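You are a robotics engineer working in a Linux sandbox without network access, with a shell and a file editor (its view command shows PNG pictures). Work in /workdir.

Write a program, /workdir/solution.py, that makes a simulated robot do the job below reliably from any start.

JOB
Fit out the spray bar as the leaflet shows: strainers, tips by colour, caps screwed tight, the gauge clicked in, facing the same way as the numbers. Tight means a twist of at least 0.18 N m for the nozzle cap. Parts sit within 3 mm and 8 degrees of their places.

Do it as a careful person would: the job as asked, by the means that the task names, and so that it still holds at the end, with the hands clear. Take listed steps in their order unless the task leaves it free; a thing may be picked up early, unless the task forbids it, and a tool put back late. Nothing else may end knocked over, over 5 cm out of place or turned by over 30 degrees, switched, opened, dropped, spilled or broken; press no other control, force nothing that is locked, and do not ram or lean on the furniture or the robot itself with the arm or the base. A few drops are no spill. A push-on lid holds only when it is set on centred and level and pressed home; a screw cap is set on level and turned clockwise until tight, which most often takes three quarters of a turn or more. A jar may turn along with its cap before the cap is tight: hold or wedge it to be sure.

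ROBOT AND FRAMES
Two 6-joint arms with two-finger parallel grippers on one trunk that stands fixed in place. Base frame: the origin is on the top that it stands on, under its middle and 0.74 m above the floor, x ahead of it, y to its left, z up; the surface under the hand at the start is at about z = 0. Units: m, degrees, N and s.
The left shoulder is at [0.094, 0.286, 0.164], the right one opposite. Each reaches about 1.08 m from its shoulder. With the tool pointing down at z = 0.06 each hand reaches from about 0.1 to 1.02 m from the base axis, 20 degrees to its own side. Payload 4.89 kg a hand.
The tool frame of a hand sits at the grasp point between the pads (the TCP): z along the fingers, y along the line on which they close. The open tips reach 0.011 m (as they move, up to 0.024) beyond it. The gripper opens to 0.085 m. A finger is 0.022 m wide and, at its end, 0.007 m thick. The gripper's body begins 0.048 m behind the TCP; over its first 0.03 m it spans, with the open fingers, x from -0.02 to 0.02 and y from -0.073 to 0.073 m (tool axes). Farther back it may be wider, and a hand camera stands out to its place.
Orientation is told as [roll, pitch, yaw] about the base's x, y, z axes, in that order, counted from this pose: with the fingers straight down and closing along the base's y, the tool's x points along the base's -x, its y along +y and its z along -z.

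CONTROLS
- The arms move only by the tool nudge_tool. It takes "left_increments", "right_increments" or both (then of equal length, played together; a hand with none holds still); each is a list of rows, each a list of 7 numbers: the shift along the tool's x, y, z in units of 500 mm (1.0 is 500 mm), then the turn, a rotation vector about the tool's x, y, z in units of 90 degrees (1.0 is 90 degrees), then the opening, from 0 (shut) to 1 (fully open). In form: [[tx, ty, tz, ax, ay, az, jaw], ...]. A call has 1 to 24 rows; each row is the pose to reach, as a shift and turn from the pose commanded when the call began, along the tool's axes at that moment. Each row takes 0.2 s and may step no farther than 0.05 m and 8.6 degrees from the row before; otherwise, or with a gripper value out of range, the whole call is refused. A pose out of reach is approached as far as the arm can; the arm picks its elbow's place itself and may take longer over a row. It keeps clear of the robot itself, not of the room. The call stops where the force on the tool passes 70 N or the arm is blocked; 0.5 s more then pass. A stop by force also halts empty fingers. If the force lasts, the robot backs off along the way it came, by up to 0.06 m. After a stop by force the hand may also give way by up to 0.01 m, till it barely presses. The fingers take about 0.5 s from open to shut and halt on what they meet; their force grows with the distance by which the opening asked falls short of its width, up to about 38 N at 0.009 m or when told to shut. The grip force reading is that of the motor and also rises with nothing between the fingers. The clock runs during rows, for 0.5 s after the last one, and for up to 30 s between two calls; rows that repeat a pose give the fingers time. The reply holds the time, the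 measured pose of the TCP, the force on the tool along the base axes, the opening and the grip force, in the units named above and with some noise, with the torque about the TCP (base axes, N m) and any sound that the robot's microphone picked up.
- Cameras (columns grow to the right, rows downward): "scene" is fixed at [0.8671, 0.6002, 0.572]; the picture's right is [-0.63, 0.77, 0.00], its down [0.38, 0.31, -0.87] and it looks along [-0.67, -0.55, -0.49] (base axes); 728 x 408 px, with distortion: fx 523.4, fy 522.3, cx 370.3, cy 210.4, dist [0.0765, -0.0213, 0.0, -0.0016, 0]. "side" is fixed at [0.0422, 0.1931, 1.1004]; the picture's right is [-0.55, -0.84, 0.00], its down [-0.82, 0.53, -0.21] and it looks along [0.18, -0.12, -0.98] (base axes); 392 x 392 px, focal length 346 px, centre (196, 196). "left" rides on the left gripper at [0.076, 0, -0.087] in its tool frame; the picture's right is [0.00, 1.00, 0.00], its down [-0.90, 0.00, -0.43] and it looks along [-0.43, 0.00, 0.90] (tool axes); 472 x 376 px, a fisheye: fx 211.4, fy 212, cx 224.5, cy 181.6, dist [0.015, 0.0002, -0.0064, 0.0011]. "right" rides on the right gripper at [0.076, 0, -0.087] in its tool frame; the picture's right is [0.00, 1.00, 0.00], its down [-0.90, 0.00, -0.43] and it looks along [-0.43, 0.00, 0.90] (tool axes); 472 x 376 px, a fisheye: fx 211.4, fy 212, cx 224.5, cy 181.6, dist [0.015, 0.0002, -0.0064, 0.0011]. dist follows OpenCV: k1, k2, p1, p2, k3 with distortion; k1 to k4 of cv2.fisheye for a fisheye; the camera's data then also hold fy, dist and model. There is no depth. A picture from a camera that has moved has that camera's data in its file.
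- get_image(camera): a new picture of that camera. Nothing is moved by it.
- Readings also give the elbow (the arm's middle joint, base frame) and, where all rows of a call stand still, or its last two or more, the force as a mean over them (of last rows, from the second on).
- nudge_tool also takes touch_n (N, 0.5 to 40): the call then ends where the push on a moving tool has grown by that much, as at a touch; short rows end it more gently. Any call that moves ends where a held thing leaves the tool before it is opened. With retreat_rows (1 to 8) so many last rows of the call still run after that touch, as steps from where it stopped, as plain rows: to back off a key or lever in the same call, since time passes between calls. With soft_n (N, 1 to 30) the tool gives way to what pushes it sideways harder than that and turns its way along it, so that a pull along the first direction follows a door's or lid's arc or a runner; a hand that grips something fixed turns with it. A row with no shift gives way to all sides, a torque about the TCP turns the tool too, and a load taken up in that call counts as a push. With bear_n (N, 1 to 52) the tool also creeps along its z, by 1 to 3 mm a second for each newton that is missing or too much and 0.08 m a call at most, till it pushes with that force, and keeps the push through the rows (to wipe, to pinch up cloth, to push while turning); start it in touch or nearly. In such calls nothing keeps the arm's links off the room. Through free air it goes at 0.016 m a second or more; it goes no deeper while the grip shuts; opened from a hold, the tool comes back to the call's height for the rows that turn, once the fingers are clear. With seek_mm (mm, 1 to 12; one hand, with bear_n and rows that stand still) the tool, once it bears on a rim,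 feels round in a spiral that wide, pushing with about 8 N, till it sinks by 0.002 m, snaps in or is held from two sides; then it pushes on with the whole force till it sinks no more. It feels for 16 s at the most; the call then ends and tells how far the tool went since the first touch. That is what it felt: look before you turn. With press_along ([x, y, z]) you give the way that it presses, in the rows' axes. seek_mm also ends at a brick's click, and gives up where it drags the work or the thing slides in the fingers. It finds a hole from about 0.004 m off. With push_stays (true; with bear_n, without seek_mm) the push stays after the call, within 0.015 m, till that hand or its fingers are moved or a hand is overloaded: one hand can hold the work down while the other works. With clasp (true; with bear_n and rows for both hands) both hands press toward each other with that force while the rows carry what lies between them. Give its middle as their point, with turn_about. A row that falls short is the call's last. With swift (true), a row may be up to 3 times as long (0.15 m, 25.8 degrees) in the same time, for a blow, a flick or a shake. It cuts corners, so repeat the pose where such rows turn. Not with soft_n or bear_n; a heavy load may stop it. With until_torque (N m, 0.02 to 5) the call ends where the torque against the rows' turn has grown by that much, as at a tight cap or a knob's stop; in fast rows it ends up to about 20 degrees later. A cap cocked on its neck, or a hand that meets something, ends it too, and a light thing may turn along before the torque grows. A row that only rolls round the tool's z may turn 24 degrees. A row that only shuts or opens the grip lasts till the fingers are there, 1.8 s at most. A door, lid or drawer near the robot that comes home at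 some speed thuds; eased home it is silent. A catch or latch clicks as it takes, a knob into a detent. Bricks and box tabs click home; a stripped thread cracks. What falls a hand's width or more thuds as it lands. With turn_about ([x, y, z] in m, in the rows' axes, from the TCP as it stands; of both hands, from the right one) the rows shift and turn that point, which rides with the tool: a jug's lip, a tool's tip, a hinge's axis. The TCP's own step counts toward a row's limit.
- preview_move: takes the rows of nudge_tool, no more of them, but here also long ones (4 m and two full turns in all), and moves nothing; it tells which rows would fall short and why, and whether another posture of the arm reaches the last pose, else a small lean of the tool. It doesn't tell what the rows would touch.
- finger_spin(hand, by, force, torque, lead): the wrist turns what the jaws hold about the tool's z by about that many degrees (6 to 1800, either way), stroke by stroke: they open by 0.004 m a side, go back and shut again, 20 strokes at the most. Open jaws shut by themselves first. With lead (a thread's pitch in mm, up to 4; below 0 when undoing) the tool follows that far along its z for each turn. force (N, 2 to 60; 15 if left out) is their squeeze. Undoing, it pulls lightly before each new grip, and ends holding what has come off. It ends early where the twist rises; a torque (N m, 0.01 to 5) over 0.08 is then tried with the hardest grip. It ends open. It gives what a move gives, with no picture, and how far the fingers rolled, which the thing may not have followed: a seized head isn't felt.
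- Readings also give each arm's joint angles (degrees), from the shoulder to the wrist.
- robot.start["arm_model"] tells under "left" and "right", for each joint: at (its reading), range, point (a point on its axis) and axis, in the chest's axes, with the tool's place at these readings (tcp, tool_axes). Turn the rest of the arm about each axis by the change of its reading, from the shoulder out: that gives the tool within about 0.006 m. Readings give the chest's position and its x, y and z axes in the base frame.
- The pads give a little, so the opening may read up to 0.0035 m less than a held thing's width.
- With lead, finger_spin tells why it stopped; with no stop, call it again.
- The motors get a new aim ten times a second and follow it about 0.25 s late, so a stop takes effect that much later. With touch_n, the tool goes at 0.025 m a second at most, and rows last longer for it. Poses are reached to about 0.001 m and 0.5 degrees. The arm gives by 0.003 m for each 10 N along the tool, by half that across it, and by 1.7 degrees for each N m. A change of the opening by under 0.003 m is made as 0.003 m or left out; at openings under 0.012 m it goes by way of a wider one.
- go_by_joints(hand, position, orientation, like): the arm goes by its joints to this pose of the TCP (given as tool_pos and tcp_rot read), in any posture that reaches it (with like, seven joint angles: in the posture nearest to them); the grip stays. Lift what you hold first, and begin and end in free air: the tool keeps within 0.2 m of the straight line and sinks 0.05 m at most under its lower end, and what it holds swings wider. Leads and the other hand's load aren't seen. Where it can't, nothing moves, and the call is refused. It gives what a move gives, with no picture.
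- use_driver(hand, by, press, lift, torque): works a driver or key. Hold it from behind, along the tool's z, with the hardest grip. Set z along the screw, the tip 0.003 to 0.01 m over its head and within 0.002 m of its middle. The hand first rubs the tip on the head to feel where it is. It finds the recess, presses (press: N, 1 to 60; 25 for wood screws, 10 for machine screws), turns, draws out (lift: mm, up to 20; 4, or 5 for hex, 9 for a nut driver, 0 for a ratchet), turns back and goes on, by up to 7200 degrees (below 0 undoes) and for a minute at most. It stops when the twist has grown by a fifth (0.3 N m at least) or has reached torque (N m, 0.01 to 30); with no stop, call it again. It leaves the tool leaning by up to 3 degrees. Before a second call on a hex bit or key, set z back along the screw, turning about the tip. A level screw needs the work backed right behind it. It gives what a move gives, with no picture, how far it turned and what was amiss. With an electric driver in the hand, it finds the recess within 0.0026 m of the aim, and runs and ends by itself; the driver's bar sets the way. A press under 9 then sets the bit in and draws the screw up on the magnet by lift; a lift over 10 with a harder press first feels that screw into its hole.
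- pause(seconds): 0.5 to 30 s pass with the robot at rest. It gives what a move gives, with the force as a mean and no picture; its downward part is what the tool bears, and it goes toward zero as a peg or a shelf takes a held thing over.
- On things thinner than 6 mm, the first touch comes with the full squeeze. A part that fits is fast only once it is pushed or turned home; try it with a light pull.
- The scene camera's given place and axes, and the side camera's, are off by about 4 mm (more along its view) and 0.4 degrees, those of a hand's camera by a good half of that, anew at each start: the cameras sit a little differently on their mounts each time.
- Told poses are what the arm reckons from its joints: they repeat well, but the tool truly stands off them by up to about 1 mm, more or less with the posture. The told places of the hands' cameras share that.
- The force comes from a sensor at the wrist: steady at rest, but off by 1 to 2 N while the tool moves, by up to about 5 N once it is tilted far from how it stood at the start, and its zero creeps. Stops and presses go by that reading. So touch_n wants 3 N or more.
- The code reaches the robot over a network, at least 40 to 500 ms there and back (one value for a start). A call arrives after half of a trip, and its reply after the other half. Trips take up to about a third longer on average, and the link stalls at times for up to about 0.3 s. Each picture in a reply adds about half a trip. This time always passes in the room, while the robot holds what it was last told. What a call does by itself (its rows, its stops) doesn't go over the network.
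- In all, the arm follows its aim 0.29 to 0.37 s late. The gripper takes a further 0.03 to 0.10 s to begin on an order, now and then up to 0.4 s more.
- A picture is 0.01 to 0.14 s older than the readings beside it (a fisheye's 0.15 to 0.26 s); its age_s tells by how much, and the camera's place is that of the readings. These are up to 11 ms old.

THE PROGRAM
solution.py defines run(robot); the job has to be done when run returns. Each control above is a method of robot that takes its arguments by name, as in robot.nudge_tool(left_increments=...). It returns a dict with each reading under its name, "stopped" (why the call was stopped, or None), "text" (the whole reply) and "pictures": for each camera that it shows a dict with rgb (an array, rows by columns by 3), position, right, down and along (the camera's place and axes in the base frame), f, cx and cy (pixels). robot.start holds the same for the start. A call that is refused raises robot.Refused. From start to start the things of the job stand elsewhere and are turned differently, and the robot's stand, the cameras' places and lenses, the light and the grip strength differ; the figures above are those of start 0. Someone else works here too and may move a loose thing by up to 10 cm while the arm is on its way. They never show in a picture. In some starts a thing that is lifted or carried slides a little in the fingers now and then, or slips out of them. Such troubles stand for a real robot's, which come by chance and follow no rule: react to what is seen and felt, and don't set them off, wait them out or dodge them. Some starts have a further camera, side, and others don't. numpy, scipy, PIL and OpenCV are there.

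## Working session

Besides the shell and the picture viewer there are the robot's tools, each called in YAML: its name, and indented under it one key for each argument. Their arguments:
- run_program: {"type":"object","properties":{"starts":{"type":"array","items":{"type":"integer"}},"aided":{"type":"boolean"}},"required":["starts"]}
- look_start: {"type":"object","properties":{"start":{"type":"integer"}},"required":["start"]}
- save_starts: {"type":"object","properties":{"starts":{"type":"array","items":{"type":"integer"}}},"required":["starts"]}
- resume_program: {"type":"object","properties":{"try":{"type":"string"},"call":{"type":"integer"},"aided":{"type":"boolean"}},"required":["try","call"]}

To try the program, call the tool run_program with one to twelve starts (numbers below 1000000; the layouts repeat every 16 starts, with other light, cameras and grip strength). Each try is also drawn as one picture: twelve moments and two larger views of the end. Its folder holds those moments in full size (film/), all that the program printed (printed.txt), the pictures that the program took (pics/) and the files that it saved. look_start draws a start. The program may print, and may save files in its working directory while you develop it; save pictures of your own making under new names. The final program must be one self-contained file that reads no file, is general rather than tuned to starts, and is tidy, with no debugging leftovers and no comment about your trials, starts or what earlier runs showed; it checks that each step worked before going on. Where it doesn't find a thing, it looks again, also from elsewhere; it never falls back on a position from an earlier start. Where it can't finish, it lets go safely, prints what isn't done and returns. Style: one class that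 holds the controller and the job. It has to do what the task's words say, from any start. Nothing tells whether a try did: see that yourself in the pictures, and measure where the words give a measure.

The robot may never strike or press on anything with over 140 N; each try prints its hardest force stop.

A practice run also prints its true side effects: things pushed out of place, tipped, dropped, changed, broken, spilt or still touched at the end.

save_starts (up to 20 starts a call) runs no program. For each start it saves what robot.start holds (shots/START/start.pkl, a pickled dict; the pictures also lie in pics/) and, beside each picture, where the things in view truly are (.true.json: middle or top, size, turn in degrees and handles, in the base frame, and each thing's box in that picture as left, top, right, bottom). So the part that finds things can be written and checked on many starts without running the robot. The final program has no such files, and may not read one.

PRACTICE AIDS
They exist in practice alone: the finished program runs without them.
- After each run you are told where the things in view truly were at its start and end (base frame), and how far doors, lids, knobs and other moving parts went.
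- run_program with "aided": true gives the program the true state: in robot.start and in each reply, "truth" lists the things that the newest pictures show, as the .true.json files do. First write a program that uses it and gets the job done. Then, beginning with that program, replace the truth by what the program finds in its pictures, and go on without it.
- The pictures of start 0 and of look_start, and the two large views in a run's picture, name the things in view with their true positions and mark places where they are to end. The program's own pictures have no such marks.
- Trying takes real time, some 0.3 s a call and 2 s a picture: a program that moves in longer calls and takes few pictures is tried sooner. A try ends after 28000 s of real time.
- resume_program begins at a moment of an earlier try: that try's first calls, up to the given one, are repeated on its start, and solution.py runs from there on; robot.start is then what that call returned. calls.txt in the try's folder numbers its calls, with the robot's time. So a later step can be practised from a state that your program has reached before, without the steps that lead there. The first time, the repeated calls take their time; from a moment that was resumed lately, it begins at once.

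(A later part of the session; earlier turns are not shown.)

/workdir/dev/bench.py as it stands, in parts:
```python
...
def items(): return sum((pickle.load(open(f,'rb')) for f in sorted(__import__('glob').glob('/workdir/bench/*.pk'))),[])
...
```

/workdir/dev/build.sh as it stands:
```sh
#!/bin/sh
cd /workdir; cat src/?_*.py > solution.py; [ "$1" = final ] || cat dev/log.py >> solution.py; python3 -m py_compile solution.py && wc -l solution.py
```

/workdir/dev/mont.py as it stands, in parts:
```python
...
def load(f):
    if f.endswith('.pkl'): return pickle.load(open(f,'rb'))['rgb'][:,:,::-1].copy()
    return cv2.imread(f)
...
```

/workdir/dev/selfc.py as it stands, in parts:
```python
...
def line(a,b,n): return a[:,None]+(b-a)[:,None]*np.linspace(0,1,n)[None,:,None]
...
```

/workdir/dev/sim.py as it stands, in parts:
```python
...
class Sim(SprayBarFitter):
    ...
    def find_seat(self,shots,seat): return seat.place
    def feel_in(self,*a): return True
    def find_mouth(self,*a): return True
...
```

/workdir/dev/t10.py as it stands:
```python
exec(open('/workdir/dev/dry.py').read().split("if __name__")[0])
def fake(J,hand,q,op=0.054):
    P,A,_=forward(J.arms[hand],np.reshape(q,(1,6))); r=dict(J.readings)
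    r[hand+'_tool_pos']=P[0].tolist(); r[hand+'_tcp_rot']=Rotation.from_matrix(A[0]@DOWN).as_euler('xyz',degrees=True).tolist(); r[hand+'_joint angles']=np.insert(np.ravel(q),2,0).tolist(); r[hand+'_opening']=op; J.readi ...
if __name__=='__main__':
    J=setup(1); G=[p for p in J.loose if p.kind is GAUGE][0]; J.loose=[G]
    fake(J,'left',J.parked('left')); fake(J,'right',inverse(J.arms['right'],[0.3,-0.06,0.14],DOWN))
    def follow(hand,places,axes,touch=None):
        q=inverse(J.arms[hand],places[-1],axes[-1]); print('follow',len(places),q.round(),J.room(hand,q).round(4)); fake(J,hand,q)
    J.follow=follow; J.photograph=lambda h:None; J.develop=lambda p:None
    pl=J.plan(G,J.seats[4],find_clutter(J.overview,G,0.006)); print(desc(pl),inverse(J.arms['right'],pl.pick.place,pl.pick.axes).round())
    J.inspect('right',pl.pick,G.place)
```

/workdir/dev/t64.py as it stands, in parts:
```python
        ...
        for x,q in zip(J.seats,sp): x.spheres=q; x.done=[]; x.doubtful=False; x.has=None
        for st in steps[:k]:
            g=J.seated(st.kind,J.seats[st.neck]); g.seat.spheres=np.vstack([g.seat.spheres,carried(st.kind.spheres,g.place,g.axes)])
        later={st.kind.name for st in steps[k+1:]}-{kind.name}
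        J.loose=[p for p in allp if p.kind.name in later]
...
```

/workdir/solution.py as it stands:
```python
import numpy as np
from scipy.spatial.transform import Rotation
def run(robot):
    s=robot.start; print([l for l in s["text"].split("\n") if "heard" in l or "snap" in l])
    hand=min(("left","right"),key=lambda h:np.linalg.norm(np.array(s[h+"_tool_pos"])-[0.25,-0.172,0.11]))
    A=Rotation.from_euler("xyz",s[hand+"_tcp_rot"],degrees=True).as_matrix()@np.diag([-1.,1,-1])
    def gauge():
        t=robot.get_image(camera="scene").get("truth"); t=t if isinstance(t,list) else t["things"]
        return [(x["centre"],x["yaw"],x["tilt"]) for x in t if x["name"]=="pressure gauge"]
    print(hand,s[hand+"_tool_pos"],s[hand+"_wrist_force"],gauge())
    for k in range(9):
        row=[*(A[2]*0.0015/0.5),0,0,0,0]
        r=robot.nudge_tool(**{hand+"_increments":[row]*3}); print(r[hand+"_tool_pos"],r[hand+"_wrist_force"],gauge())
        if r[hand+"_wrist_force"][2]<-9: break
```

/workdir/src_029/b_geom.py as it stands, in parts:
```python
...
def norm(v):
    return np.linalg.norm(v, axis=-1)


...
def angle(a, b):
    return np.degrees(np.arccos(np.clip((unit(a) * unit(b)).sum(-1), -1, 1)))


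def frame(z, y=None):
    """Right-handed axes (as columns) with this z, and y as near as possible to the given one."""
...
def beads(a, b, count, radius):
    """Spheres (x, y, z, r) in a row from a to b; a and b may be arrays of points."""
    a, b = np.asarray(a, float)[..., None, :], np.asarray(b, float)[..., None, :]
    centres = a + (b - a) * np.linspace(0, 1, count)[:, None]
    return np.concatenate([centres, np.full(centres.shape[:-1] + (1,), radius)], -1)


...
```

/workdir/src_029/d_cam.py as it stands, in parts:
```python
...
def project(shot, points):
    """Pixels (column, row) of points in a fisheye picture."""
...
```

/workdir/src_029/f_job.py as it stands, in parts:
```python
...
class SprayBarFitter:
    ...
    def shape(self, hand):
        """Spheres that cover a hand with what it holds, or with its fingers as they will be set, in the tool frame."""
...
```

View /workdir/v/ends.png

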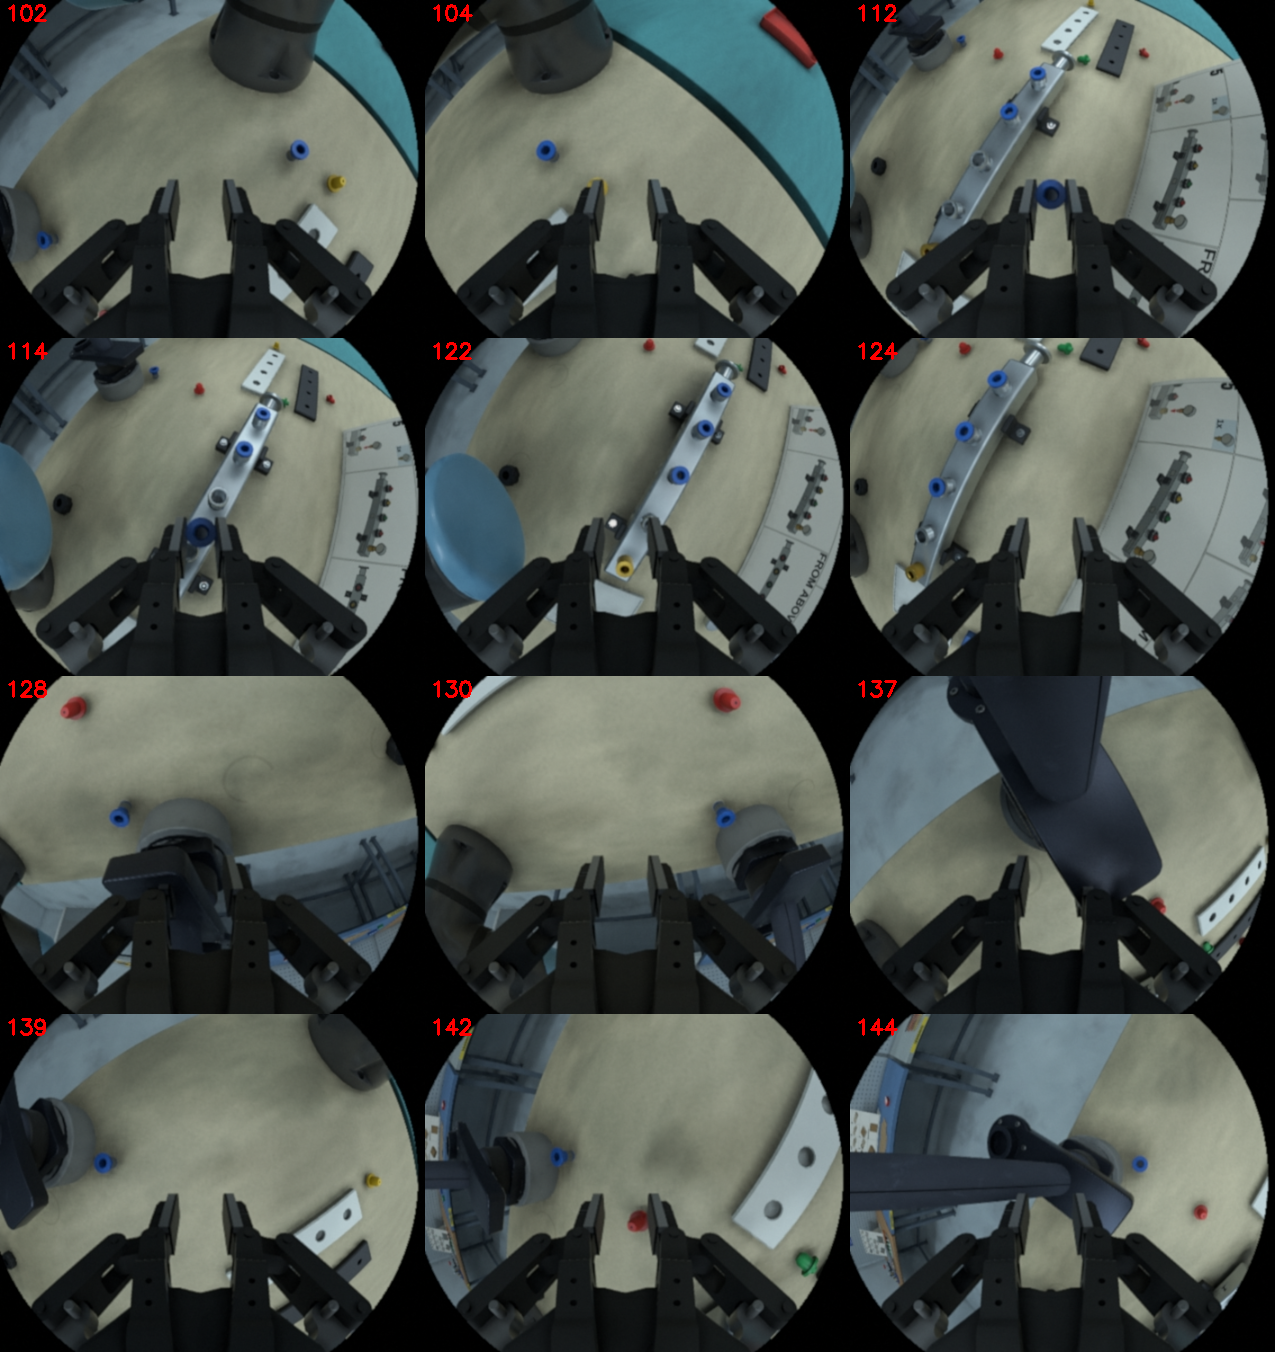

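resume_program:
  try: "runs/030_start121"
  call: 370
  aided: true

```text
start 121: the program ran to its end; ended at 1171 s after 17 calls; force stops 0; side effects: bar gauge is still touched; picture: runs/031_start121/film.png
truly, at the start (base frame, m): nozzle strainer middle [0.35, 0.4, 0.012], turned -155.0 degrees; spray tip middle [0.308, 0.202, 0.018], turned -96.0 degrees; nozzle strainer middle [0.054, 0.295, 0.012], turned 42.0 degrees; spray tip middle [0.349, 0.47, 0.012], turned -100.0 degrees; nozzle strainer middle [0.064, 0.227, 0.012], turned 104.0 degrees; spray tip middle [0.303, 0.154, 0.018], turned -96.0 degrees; nozzle strainer middle [0.223, 0.176, 0.012], turned -21.0 degrees; spray tip middle [0.288, 0.45, 0.012], turned 163.0 degrees; nozzle cap middle [0.009, -0.224, 0.01], turned 122.0 degrees; nozzle cap middle [0.301, -0.482, 0.01], turned 26.0 degrees; nozzle cap middle [0.276, -0.289, 0.018], turned -68.0 degrees; nozzle cap middle [0.367, -0.398, 0.01], turned -115.0 degrees; pressure gauge middle [0.327, -0.211, 0.011], turned 29.0 degrees; leaflet middle [0.522, 0.065, 0.133], turned -79.0 degrees; blue gauge block middle [0.375, -0.32, 0.011], turned -90.0 degrees
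truly, at the end (base frame, m): nozzle strainer middle [0.25, 0.02, 0.066], turned 36.0 degrees; spray tip middle [0.25, 0.085, 0.084], turned -142.0 degrees; nozzle strainer middle [0.25, -0.045, 0.066], turned 73.0 degrees; spray tip middle [0.25, 0.02, 0.084], turned 79.0 degrees; spray tip middle [0.25, -0.045, 0.084], turned -85.0 degrees; nozzle strainer middle [0.25, 0.085, 0.066], turned -83.0 degrees; spray tip middle [0.25, -0.111, 0.084], turned -48.0 degrees; nozzle cap middle [0.25, -0.11, 0.074], turned 25.0 degrees; nozzle cap middle [0.25, 0.02, 0.074], turned -144.0 degrees; nozzle cap middle [0.25, 0.085, 0.074], turned 74.0 degrees; nozzle cap middle [0.25, -0.045, 0.074], turned 29.0 degrees; pressure gauge middle [0.249, -0.174, 0.096], turned -90.0 degrees; white kitting board middle [0.245, -0.32, 0.006], turned -90.0 degrees; blue gauge block middle [0.375, -0.32, 0.011], turned -90.0 degrees; leaflet middle [0.524, 0.066, 0.133], turned -79.0 degrees; black tip block middle [0.311, 0.226, 0.006], turned -96.0 degrees
['heard: snap']
right [0.2353, -0.1747, 0.1198] [2.2, 0.8, 21.8] [([0.25, -0.174, 0.096], -90.0, 4)]
[0.2354, -0.1747, 0.1195] [3.5, 1.6, 16.3] [([0.25, -0.174, 0.096], -90.0, 4)]
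[0.2354, -0.1747, 0.1196] [4.1, 1.8, 13.3] [([0.25, -0.174, 0.096], -90.0, 4)]
[0.2355, -0.1748, 0.1196] [4.9, 3.1, 7.5] [([0.25, -0.174, 0.096], -90.0, 4)]
[0.2356, -0.1748, 0.1196] [5.0, 3.6, 4.8] [([0.25, -0.174, 0.096], -90.0, 4)]
[0.2357, -0.1748, 0.1197] [5.6, 5.1, -0.4] [([0.25, -0.174, 0.096], -90.0, 4)]
[0.2357, -0.1749, 0.1197] [5.8, 6.2, -2.9] [([0.25, -0.174, 0.096], -90.0, 4)]
[0.2357, -0.1749, 0.1198] [6.3, 7.1, -7.9] [([0.25, -0.174, 0.096], -90.0, 4)]
[0.2354, -0.175, 0.1199] [6.5, 7.9, -10.2] [([0.249, -0.174, 0.096], -90.0, 4)]
```

```bash
cd /workdir; dev/build.sh final; cmp solution.py src_029/solution_final_029.txt && echo same; sed -i 's/for st in steps\[:k\]/for sx in steps[:k]/; s/J.seated(st.kind,J.seats\[st.neck\])/J.seated(sx.kind,J.seats[sx.neck])/; s/carried(st.kind.spheres/carried(sx.kind.spheres/; s/{st.kind.name for st in/{sx.kind.name for sx in/' dev/t64.py
export OMP_NUM_THREADS=1; nohup python3 dev/t64.py 1 60 1 2 3 4 5 6 7 > /tmp/m1.txt 2>&1 &
nohup python3 dev/t64.py 2 60 9 10 11 12 13 14 15 > /tmp/m2.txt 2>&1 &
sleep 570; cat /tmp/m1.txt /tmp/m2.txt
```

```text
1521 solution.py
same
Traceback (most recent call last):
  File "<string>", line 1226, in fetch
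  File "<string>", line 1061, in plan
RuntimeError: no grip reaches the green tip

During handling of the above exception, another exception occurred:

Traceback (most recent call last):
  File "/workdir/dev/t64.py", line 26, in <module>
    try: J.work(); ok=True
         ~~~~~~^^
  File "<string>", line 1496, in work
  File "<string>", line 1472, in attempt
  File "<string>", line 34, in fetch
  File "<string>", line 1228, in fetch
  File "<string>", line 1255, in drag_out
  File "<string>", line 836, in nudge
  File "<string>", line 825, in call
AttributeError: 'types.SimpleNamespace' object has no attribute 'nudge_tool'
done 9 60
done 10 60
done 11 60
done 12 60
done 13 60
done 14 60
```

```bash
cd /workdir; cat > dev/t65.py <<'E'
import sys,glob,cv2,numpy as np
run=sys.argv[1]; tiles=[]
for d in sorted(glob.glob(f'runs/{run}_start*')):
    fs=sorted(glob.glob(d+'/pics/*.png'),key=lambda f:int(f.split('/')[-1].split('_')[0]))
    best=None
    for f in fs[-2:]:
        c=cv2.imread(f); hsv=cv2.cvtColor(c,cv2.COLOR_BGR2HSV); n=((hsv[...,1]>110)&(hsv[...,2]>50)&((hsv[...,0]<6)|(hsv[...,0]>170)|((hsv[...,0]>55)&(hsv[...,0]<82)))).sum()
        if best is None or n>best[0]: best=(n,c)
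    c=cv2.resize(best[1][:300],(425,270)); c=np.clip(c*(160/np.percentile(c,80)),0,255).astype(np.uint8)
    cv2.putText(c,d.split('start')[1],(5,20),0,0.7,(0,0,255),2); tiles.append(c)
while len(tiles)%3: tiles.append(tiles[0]*0)
cv2.imwrite('v/ends.png',np.vstack([np.hstack(tiles[i:i+3]) for i in range(0,len(tiles),3)]))
E
python3 dev/t65.py 030
```

```text
(no output)
```

View /workdir/v/ends.png

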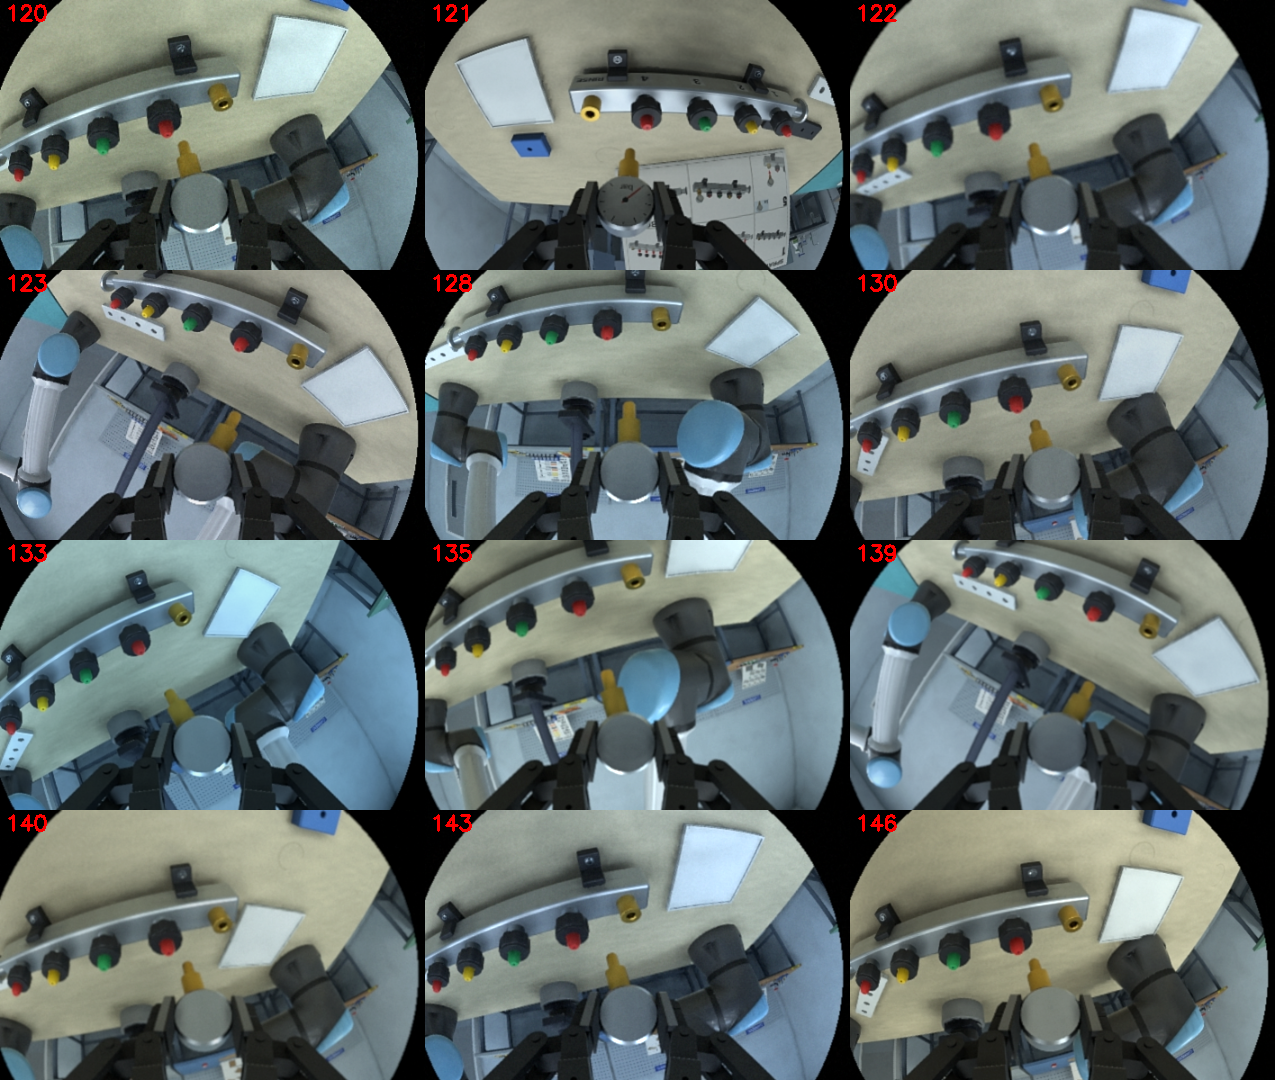

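```bash
cd /workdir; cat /tmp/m2.txt | tail -2; sed -i 's/^    def feel_in(self,\*a): return True/    def feel_in(self,*a): return True\n    def nudge(self,*a,**k): pass/' dev/sim.py
export OMP_NUM_THREADS=1; nohup python3 dev/t64.py 1 60 1 2 3 4 > /tmp/m1.txt 2>&1 &
nohup python3 dev/t64.py 3 60 5 6 7 > /tmp/m3.txt 2>&1 &
cat > solution.py <<'E'
def run(robot):
    s=robot.start; print(s["text"][:1500])
    t=robot.get_image(camera="left").get("truth"); t=t if isinstance(t,list) else t["things"]
    print([(x["name"],x["centre"],x["tilt"]) for x in t if "strainer" in x["name"]])
E
```

```text
done 13 60
done 14 60
```

resume_program:
  try: "runs/030_start135"
  call: 123
  aided: true

```text
start 135: the program ran to its end; ended at 306 s after 1 calls; force stops 0; side effects: none; picture: runs/032_start135/film.png
truly, at the start (base frame, m): nozzle strainer middle [0.182, 0.319, 0.012], turned -113.0 degrees; spray tip middle [0.168, 0.044, 0.012], turned 176.0 degrees; nozzle strainer middle [0.14, 0.109, 0.012], turned 156.0 degrees; spray tip middle [0.243, 0.331, 0.012], turned 119.0 degrees; nozzle strainer middle [0.154, 0.198, 0.012], turned -85.0 degrees; spray tip middle [0.32, 0.106, 0.009], turned -91.0 degrees; nozzle strainer middle [0.129, 0.021, 0.012], turned -5.0 degrees; spray tip middle [0.417, 0.207, 0.009], turned 88.0 degrees; nozzle cap middle [0.075, -0.263, 0.01], turned -57.0 degrees; nozzle cap middle [0.273, -0.439, 0.018], turned -75.0 degrees; nozzle cap middle [0.336, -0.413, 0.018], turned -65.0 degrees; nozzle cap middle [0.362, -0.548, 0.01], turned 155.0 degrees; pressure gauge middle [0.539, -0.324, 0.011], turned -90.0 degrees; black tip block middle [0.359, 0.201, 0.006], turned -84.0 degrees; leaflet middle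 [0.582, -0.063, 0.133], turned -83.0 degrees; white strainer block middle [0.255, 0.195, 0.007], turned -90.0 degrees
truly, at the end (base frame, m): nozzle strainer middle [0.3, -0.145, 0.066], turned -135.0 degrees; spray tip middle [0.168, 0.044, 0.012], turned 176.0 degrees; nozzle strainer middle [0.3, -0.08, 0.066], turned 62.0 degrees; spray tip middle [0.243, 0.331, 0.012], turned 119.0 degrees; nozzle strainer middle [0.3, -0.015, 0.066], turned -84.0 degrees; spray tip middle [0.32, 0.106, 0.009], turned -91.0 degrees; nozzle strainer middle [0.057, 0.05, 0.012], turned -5.0 degrees; spray tip middle [0.417, 0.207, 0.009], turned 88.0 degrees; nozzle cap middle [0.075, -0.263, 0.01], turned -57.0 degrees; nozzle cap middle [0.273, -0.439, 0.018], turned -75.0 degrees; nozzle cap middle [0.336, -0.413, 0.018], turned -65.0 degrees; nozzle cap middle [0.362, -0.548, 0.01], turned 155.0 degrees; pressure gauge middle [0.539, -0.324, 0.011], turned -90.0 degrees; white strainer block middle [0.255, 0.195, 0.007], turned -90.0 degrees; black tip block middle [0.359, 0.201, 0.006], turned -84.0 degrees; blue gauge block middle [0.425, -0.42, 0.011], turned -90.0 degrees
clock: 305.7
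left_tool_pos: [0.0671, 0.0447, 0.0659]
left_tcp_rot: [-0.1, 20.0, -30.1]
left_wrist_force: [-0.6, -0.7, 1.2]
left_wrist_torque: [0.09, -0.09, -0.01]
left_opening: 0.0303
left_grasp_force: 0.0
left_joint angles: [60.8, 2.5, 0.0, 130.1, 115.3, 79.8, 29.2]
left_elbow: [0.0629, 0.4011, 0.5889]
left hand out of reach, approached as far as the arm can: row 9 (row 9: the arm would meet the robot's body; short by 0.004 m and 0.0 degrees)
right_tool_pos: [0.4185, -0.5001, 0.3502]
right_tcp_rot: [-0.1, 0.2, -0.1]
right_wrist_force: [0.2, 0.3, -0.4]
right_wrist_torque: [-0.04, 0.04, 0.01]
right_opening: 0.0851
right_grasp_force: 0.1
right_joint angles: [-33.8, -20.4, 0.0, 106.0, 85.5, 90.2, -33.7]
right_elbow: [-0.0589, -0.332, 0.5619]
left joints allow a turn about the tool's z of: [30.0, 0.0]
chest position: [-0.0, 0.0001, 0.1641]
chest axes: [[1.0, 0.0, 0.0], [0.0, 1.0, 0.0], [0.0, 0.0, 1.0]]
[('nozzle strainer', [0.3, -0.145, 0.066], 0), ('nozzle strainer', [0.3, -0.08, 0.066], 0), ('nozzle strainer', [0.3, -0.015, 0.066], 0), ('nozzle strainer', [0.057, 0.05, 0.012], 0), ('white strainer block', [0.255, 0.195, 0.007], 0)]
```

```bash
cd /workdir; dev/build.sh final; cat runs/030_start135/pics/139_left.json | head -c 600; echo; cat > dev/t66.py <<'E'
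import sys,json,glob; exec(open('/workdir/solution.py').read())
def draw(f):
    j=json.load(open(f[:-4]+'.json')); im=cv2.imread(f)
    lens=Record(focal=np.array([j['f'],j['fy']]),centre=np.array([j['cx'],j['cy']]),bend=[*j['dist'][::-1],1.0])
    sh=Record(lens=lens,eye=np.array(j['position']),axes=np.array([j['right'],j['down'],j['along']]).T)
    im=cv2.resize(np.clip(im*1.4,0,255).astype(np.uint8),None,fx=1.35,fy=1.35)
    for s in POST[:14]:
        o=s[:3]-sh.eye; rim=CIRCLE*np.tan(np.arcsin(min(s[3]/norm(o),.99)))+UP
        cv2.polylines(im,[(project(sh,sh.eye+rim@frame(o).T)*1.35).astype(np.int32)],True,(0,255,255),1)
    for r in (0.03,0.06):
        cv2.polylines(im,[(project(sh,CIRCLE*r)*1.35).astype(np.int32)],True,(0,0,255),1)
    cv2.putText(im,f.split('start')[1],(5,20),0,0.6,(0,0,255),2)
    return im
t=[draw(f) for f in sys.argv[1:]]
cv2.imwrite('v/ends.png',np.vstack([np.hstack(t[i:i+2]) for i in range(0,len(t),2)]))
E
p=runs/030_start135/pics; python3 dev/t66.py $p/139_left.png $p/142_left.png $p/128_left.png $p/144_left.png $(ls runs/030_start128/pics/*.png | tail -1) $(ls runs/030_start123/pics/*.png | tail -1)
```

```text
1521 solution.py
{"position": [0.104, 0.1373, 0.2005], "right": [0.4967, 0.8679, 0.0038], "down": [0.8638, -0.4947, 0.0953], "along": [0.0846, -0.044, -0.9954], "f": 211.4, "cx": 224.5, "cy": 181.6, "fy": 212.0, "dist": [0.015, 0.0002, -0.0064, 0.0011], "model": "fisheye", "age_s": 0.236}
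```

View /workdir/v/ends.png

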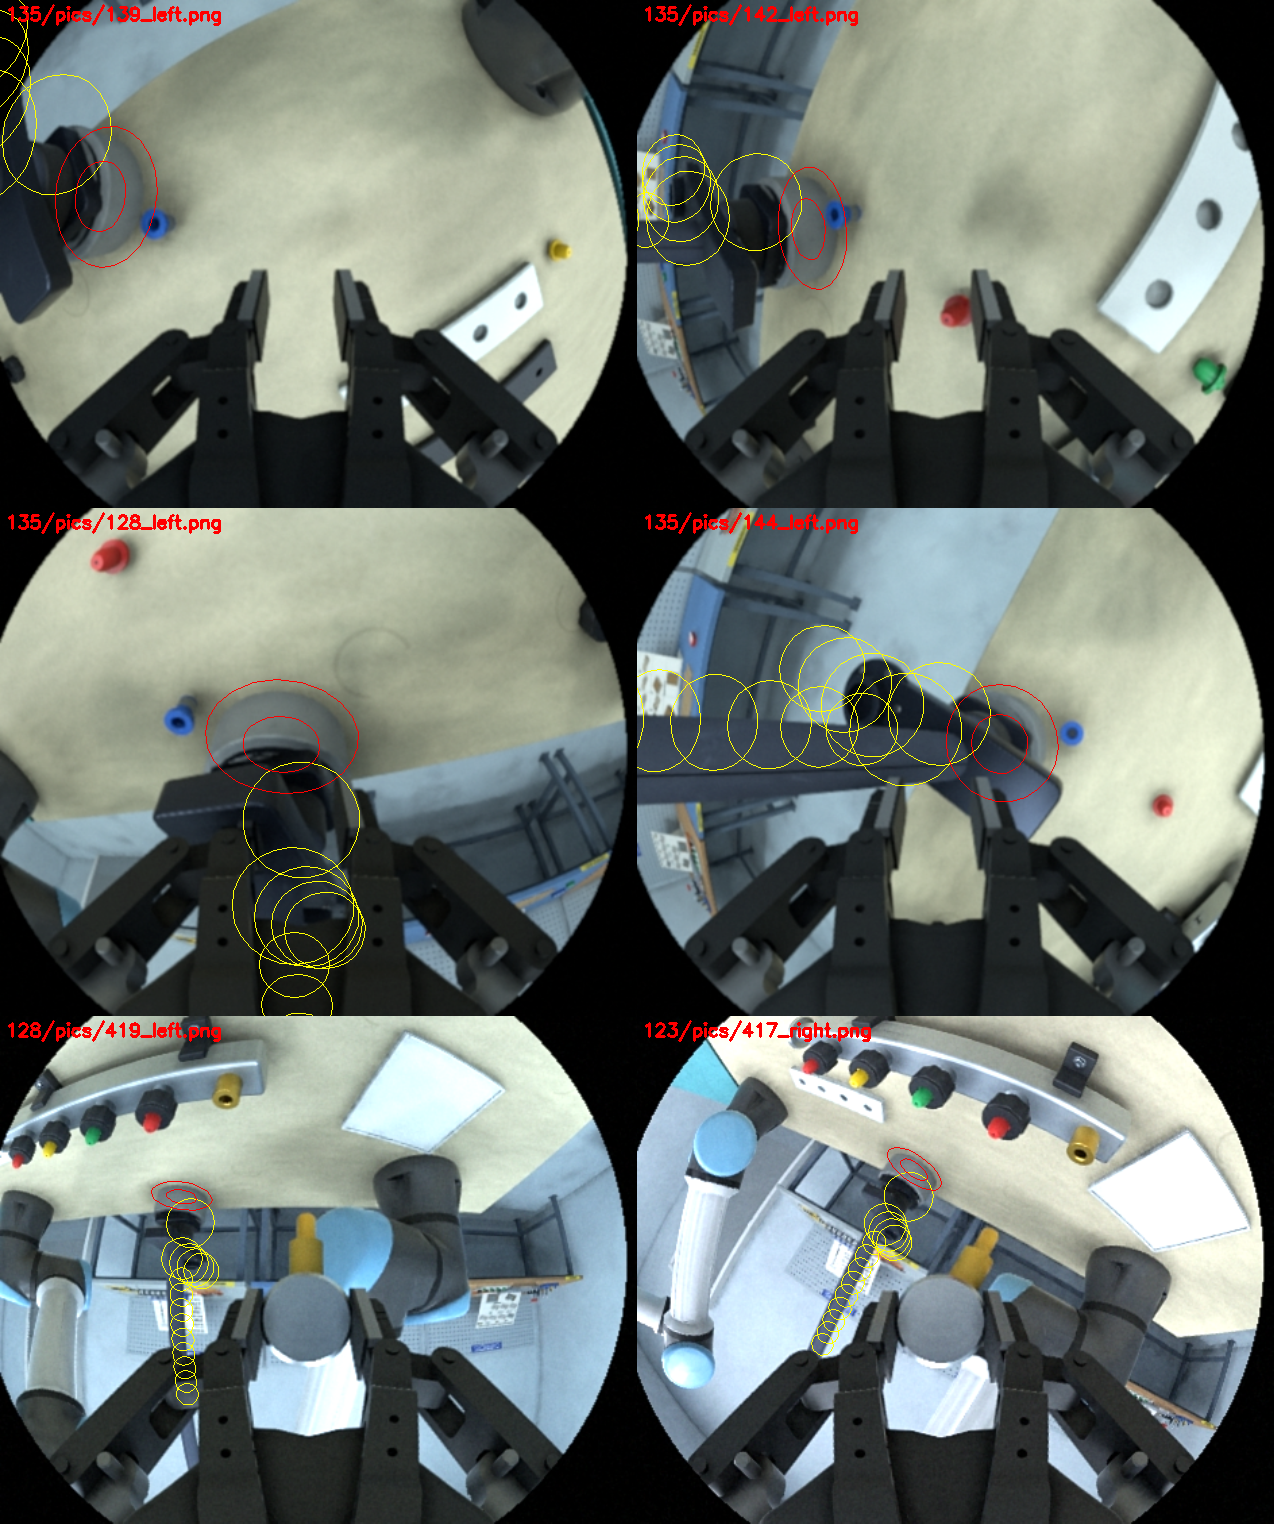

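```bash
cd /workdir; cat > dev/t67.py <<'E'
import cv2,numpy as np
p='runs/030_start135/pics/'
crops=[('137_left',60,0,360,270),('144_left',120,80,420,350),('139_left',0,50,200,250),('142_left',0,70,200,270),('128_left',90,120,290,320),('130_left',272,110,472,310)]
t=[]
for n,x0,y0,x1,y1 in crops:
    im=cv2.imread(p+n+'.png')[y0:y1,x0:x1]; s=630/(x1-x0); im=(255*(im/255)**0.55).astype(np.uint8)
    im=cv2.resize(im,(630,int((y1-y0)*s)),interpolation=cv2.INTER_CUBIC)
    for x in range(-(-x0//20)*20,x1,20): cv2.line(im,(int((x-x0+.5)*s),0),(int((x-x0+.5)*s),8),(0,0,255)); cv2.putText(im,str(x),(int((x-x0)*s)-10,20),0,0.35,(0,0,255))
    for y in range(-(-y0//20)*20,y1,20):
        cv2.putText(im,str(y),(2,int((y-y0+.5)*s)+4),0,0.35,(0,0,255))
        for x in range(-(-x0//20)*20,x1,20): cv2.circle(im,(int((x-x0+.5)*s),int((y-y0+.5)*s)),1,(0,255,255),-1)
    t.append(im[:560] if len(t)<2 else im[:600])
cv2.imwrite('v/ends.png',np.vstack([np.hstack(t[i:i+2]) for i in range(0,6,2)]))
E
python3 dev/t67.py; cat /tmp/m1.txt /tmp/m2.txt /tmp/m3.txt
```

```text
1 OK  green tip 3 t108 [336 139   9] gap 8 base 394 1 no grip reaches the green tip.
done 1 60
done 2 60
3 BAD strainer 3 t0 [10  5 12] gap 10 base 418 14 no grip reaches the strainer.
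done 3 60
4 OK  cap 1 t0 [  55 -259   10] gap 180 base 161 1 the left hand finds no clear way.
done 4 60
done 9 60
done 10 60
done 11 60
done 12 60
done 13 60
done 14 60
done 15 60
done 5 60
6 OK  strainer 4 t80 [ 56 266   9] gap 193 base 154 1 the right hand finds no clear way.
done 6 60
done 7 60
```

View /workdir/v/ends.png

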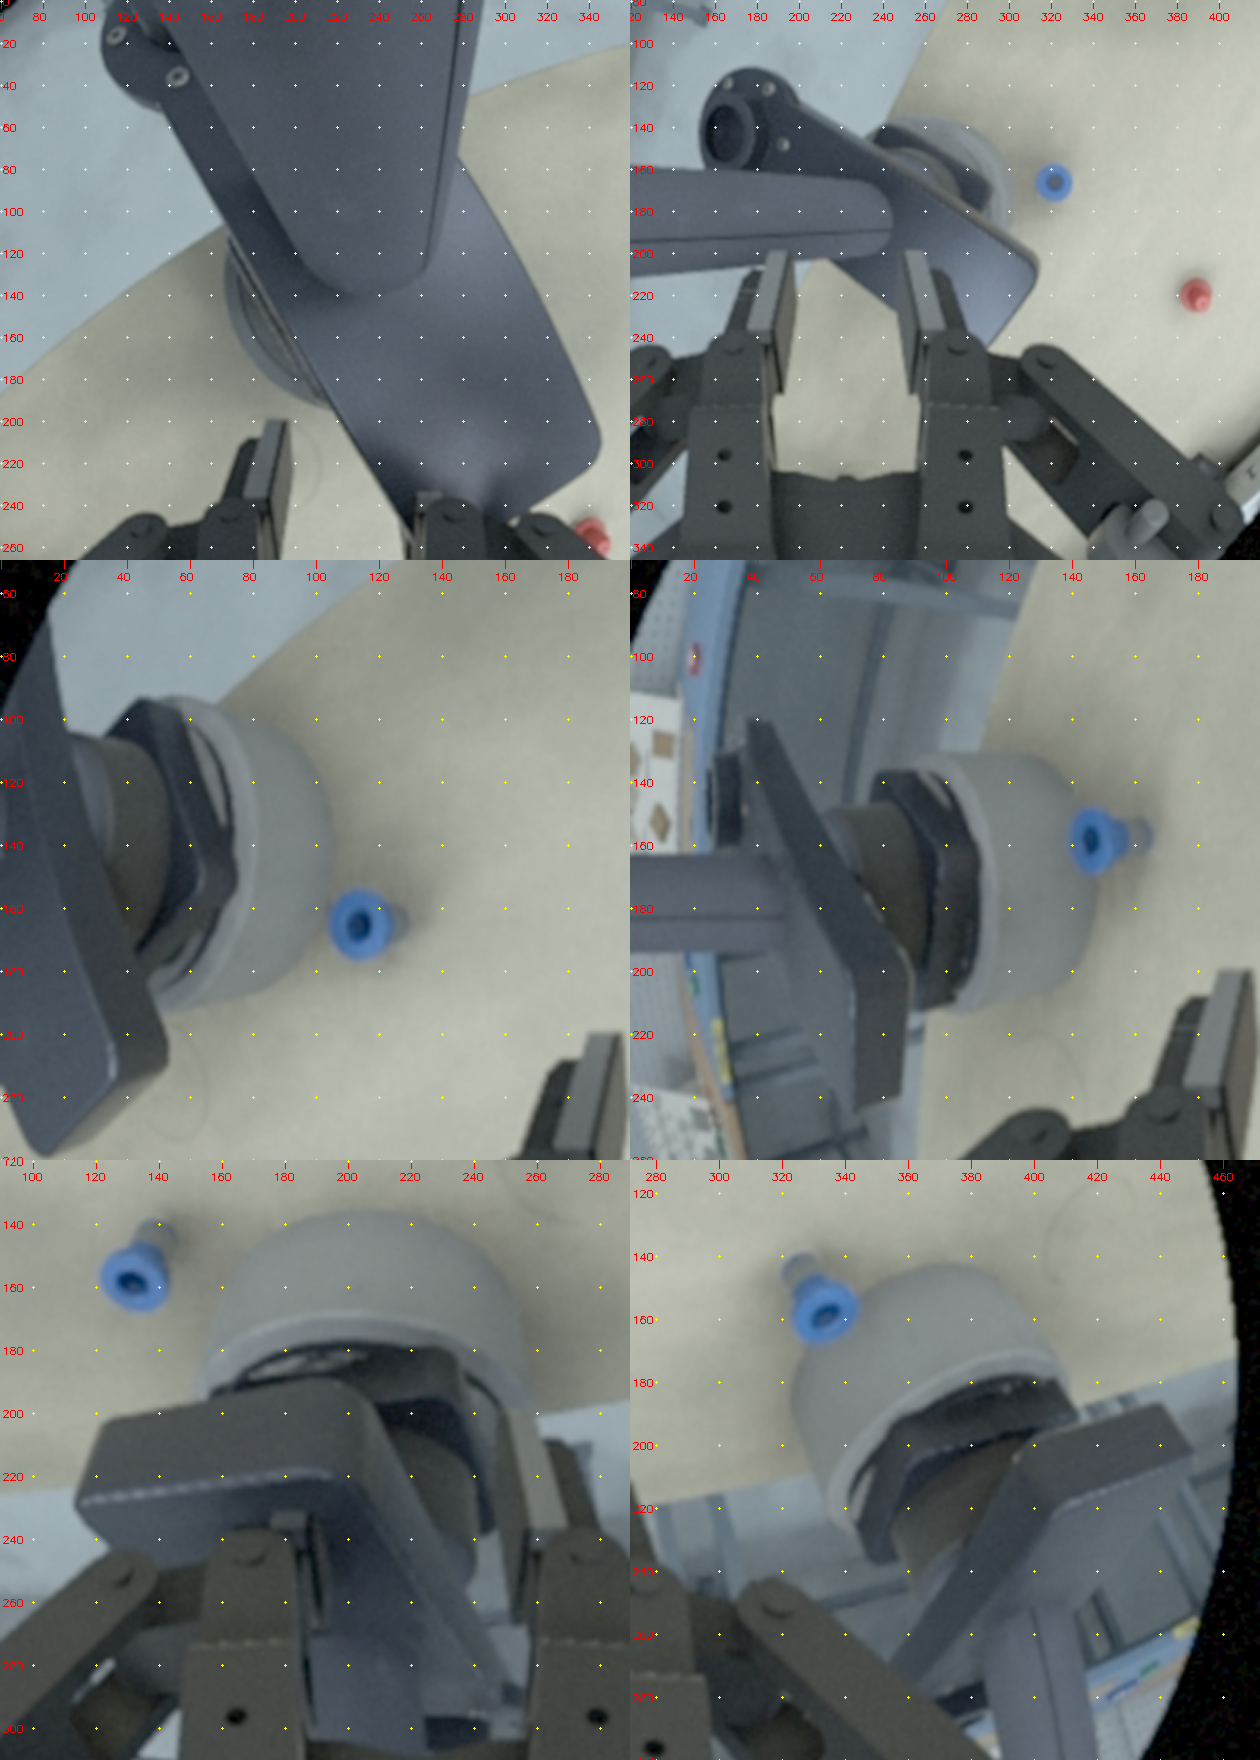

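```bash
cd /workdir; cat > dev/t68.py <<'E'
import sys,json,glob; exec(open('/workdir/solution.py').read())
def shot(f):
    j=json.load(open(f+'.json'))
    lens=Record(focal=np.array([j['f'],j['fy']]),centre=np.array([j['cx'],j['cy']]),bend=[*j['dist'][::-1],1.0])
    return Record(lens=lens,eye=np.array(j['position']),axes=np.array([j['right'],j['down'],j['along']]).T)
S={n:shot(f'runs/030_start135/pics/{n}_left') for n in (137,144,139,142,128,130)}
P={'top fl':{137:(345,212),144:(313,208),139:(35,213),142:(72,203),128:(115,228)},
'top fr':{139:(13,238),142:(72,244),128:(196,218),130:(414,212)},
'bot fl':{139:(53,205),142:(90,205),128:(122,202)},
'rear disc':{144:(167,143),142:(27,146)},
'screw':{137:(145,36),144:(192,148)},'screw2':{137:(115,17),144:(186,122)},
'pole foot':{137:(235,118),144:(230,185),142:(45,178),130:(402,255)}}
for k,o in P.items():
    r=least_squares(lambda p:np.concatenate([project(S[n],p)-uv for n,uv in o.items()]),[0,0,0.08]); print(k,(r.x*1e3).round(),np.abs(r.fun).max().round(1))
E
python3 dev/t68.py; grep -n "POST" src/*.py dev/selfc*.py | cut -c1-170
```

```text
top fl [ 70.  25. 105.] 4.8
top fr [ 64. -19. 100.] 24.9
bot fl [72. 23. 89.] 3.6
rear disc [-81.   1. 118.] 0.3
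screw [-114.  -20.   39.] 5.7
screw2 [-313.  -49. -128.] 14.7
pole foot [  0.  -2. 107.] 4.5
src/c_things.py:73:POST = np.vstack([[(-0.06, 0, 0.03, 0.05)], beads((-0.04, 0, 0.11), (-0.15, 0, 0.11), 4, 0.04),
src/f_job.py:145:        return np.vstack([POST[:1], *loose, *[seat.spheres for seat in self.seats if seat is not but]])
src/f_job.py:167:        room = np.min([gaps(tool, column).min(1) - 0.025, gaps(moving, POST).min(1) - 0.025,
src/f_job.py:290:                      hold=self.held[hand], body=np.vstack([POST + [0, 0, 0, 0.02], arm[0][0], arm[1][0], other_arm]))
```

```bash
cd /workdir; cat > dev/t66.py <<'E'
import sys,json,glob; exec(open('/workdir/solution.py').read())
NEW=np.vstack([[(0,0,0.02,0.052)],beads((0.05,0,0.097),(-0.085,0,0.097),5,0.032),beads((0,0,0.06),(0,0,0.8),24,0.025)])
def draw(f):
    j=json.load(open(f[:-4]+'.json')); im=cv2.imread(f); K=420/im.shape[1]
    axes=np.array([j['right'],j['down'],j['along']]).T; eye=np.array(j['position'])
    if j.get('model')=='fisheye':
        lens=Record(focal=np.array([j['f'],j['fy']]),centre=np.array([j['cx'],j['cy']]),bend=[*j['dist'][::-1],1.0]); sh=Record(lens=lens,eye=eye,axes=axes); pr=lambda p:project(sh,p)
    else: pr=lambda p:(lambda l:l[:,:2]/l[:,2:]*j['f']+[j['cx'],j['cy']])((p-eye)@axes)
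    im=cv2.resize((255*(im/255)**0.6).astype(np.uint8),None,fx=K,fy=K)
    for s in NEW:
        o=s[:3]-eye
        if angle(o,axes[:,2])>68: continue
        rim=CIRCLE*np.tan(np.arcsin(min(s[3]/norm(o),.99)))+UP
        cv2.polylines(im,[(pr(eye+rim@frame(o).T)*K).astype(np.int32)],True,(0,255,255),1)
    cv2.putText(im,f[-28:],(5,20),0,0.5,(0,0,255),1)
    return np.pad(im[:335],((0,max(335-len(im),0)),(0,0),(0,0)))
t=[draw(f) for f in sys.argv[1:]]
cv2.imwrite('v/ends.png',np.vstack([np.hstack(t[i:i+3]) for i in range(0,len(t),3)]))
E
p=runs/030_start135/pics; python3 dev/t66.py $p/137_left.png $p/142_left.png $p/144_left.png $(ls runs/030_start128/pics/*.png | tail -1) $(ls runs/030_start123/pics/*.png | tail -1) $(ls runs/029_start113/pics/*.png | tail -1) start0/pics/000_scene.png start0/pics/000_side.png runs/029_start115/pics/000_scene.png
```

```text
(no output)
```

View /workdir/v/ends.png

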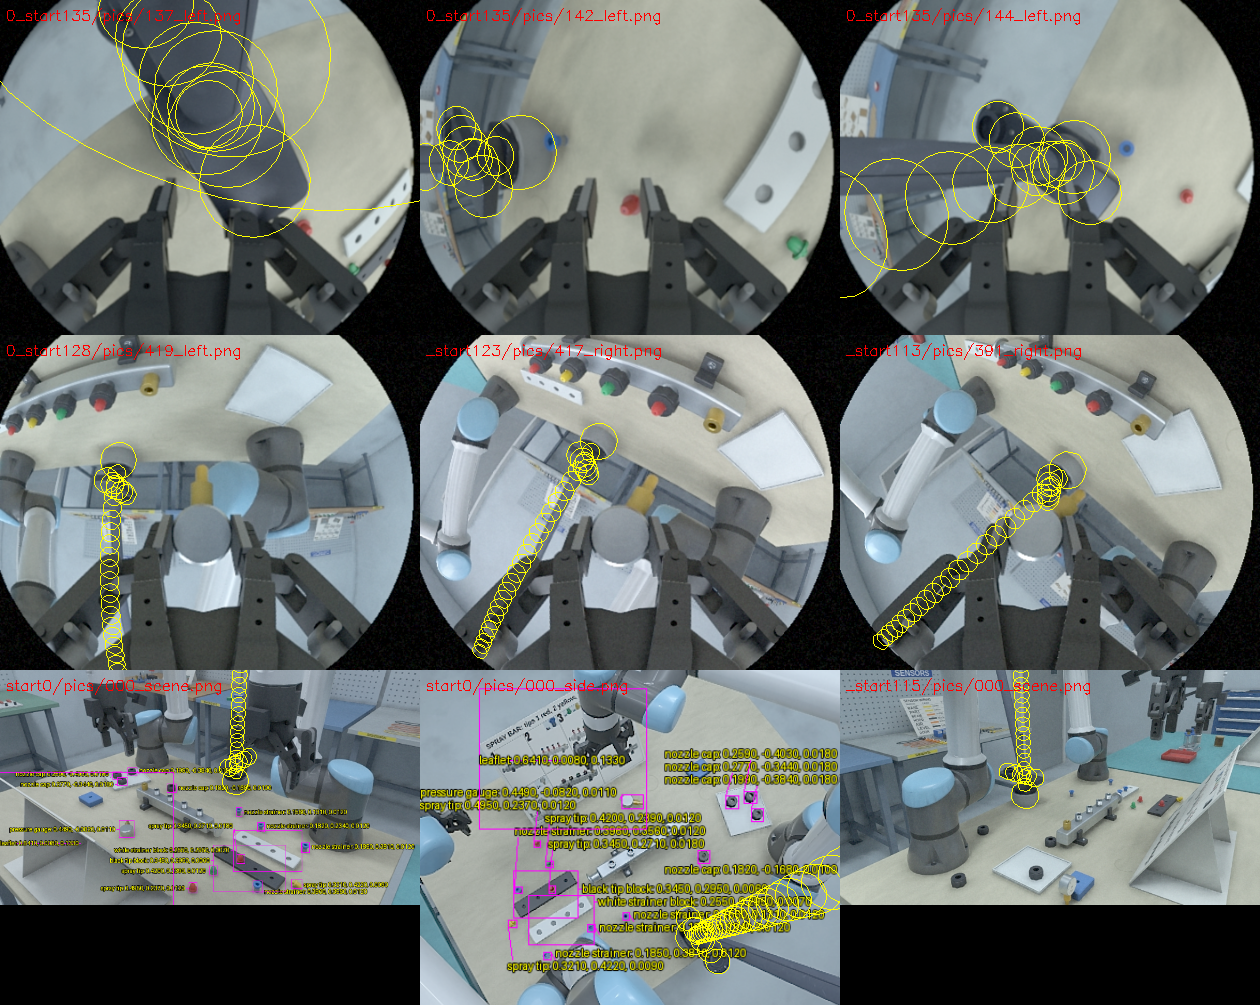

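```bash
cd /workdir; cat >> dev/t68.py <<'E'
for n,uv in ((144,(120,186)),(144,(160,185)),(144,(30,186)),(137,(215,0)),(142,(0,178))):
    r=least_squares(lambda p:project(S[n],np.array([p[0],0,p[1]]))-uv,[0,0.13]); print(n,uv,(r.x*1e3).round(),np.abs(r.fun).max().round(1))
E
python3 dev/t68.py | tail -5; sed -i 's/beads((0,0,0.06),(0,0,0.8),24,0.025)/beads((0,0,0.107),(-0.155,0,0.8),24,0.025)/' dev/t66.py; p=runs/030_start135/pics; python3 dev/t66.py $p/137_left.png $p/142_left.png $p/144_left.png runs/029_start11{2,3,5}/pics/000_scene.png
```

```text
144 (120, 186) [-27. 206.] 0.0
144 (160, 185) [-21. 178.] 0.0
144 (30, 186) [-40. 258.] 0.0
137 (215, 0) [-17. 162.] 0.0
142 (0, 178) [-17. 160.] 0.0
```

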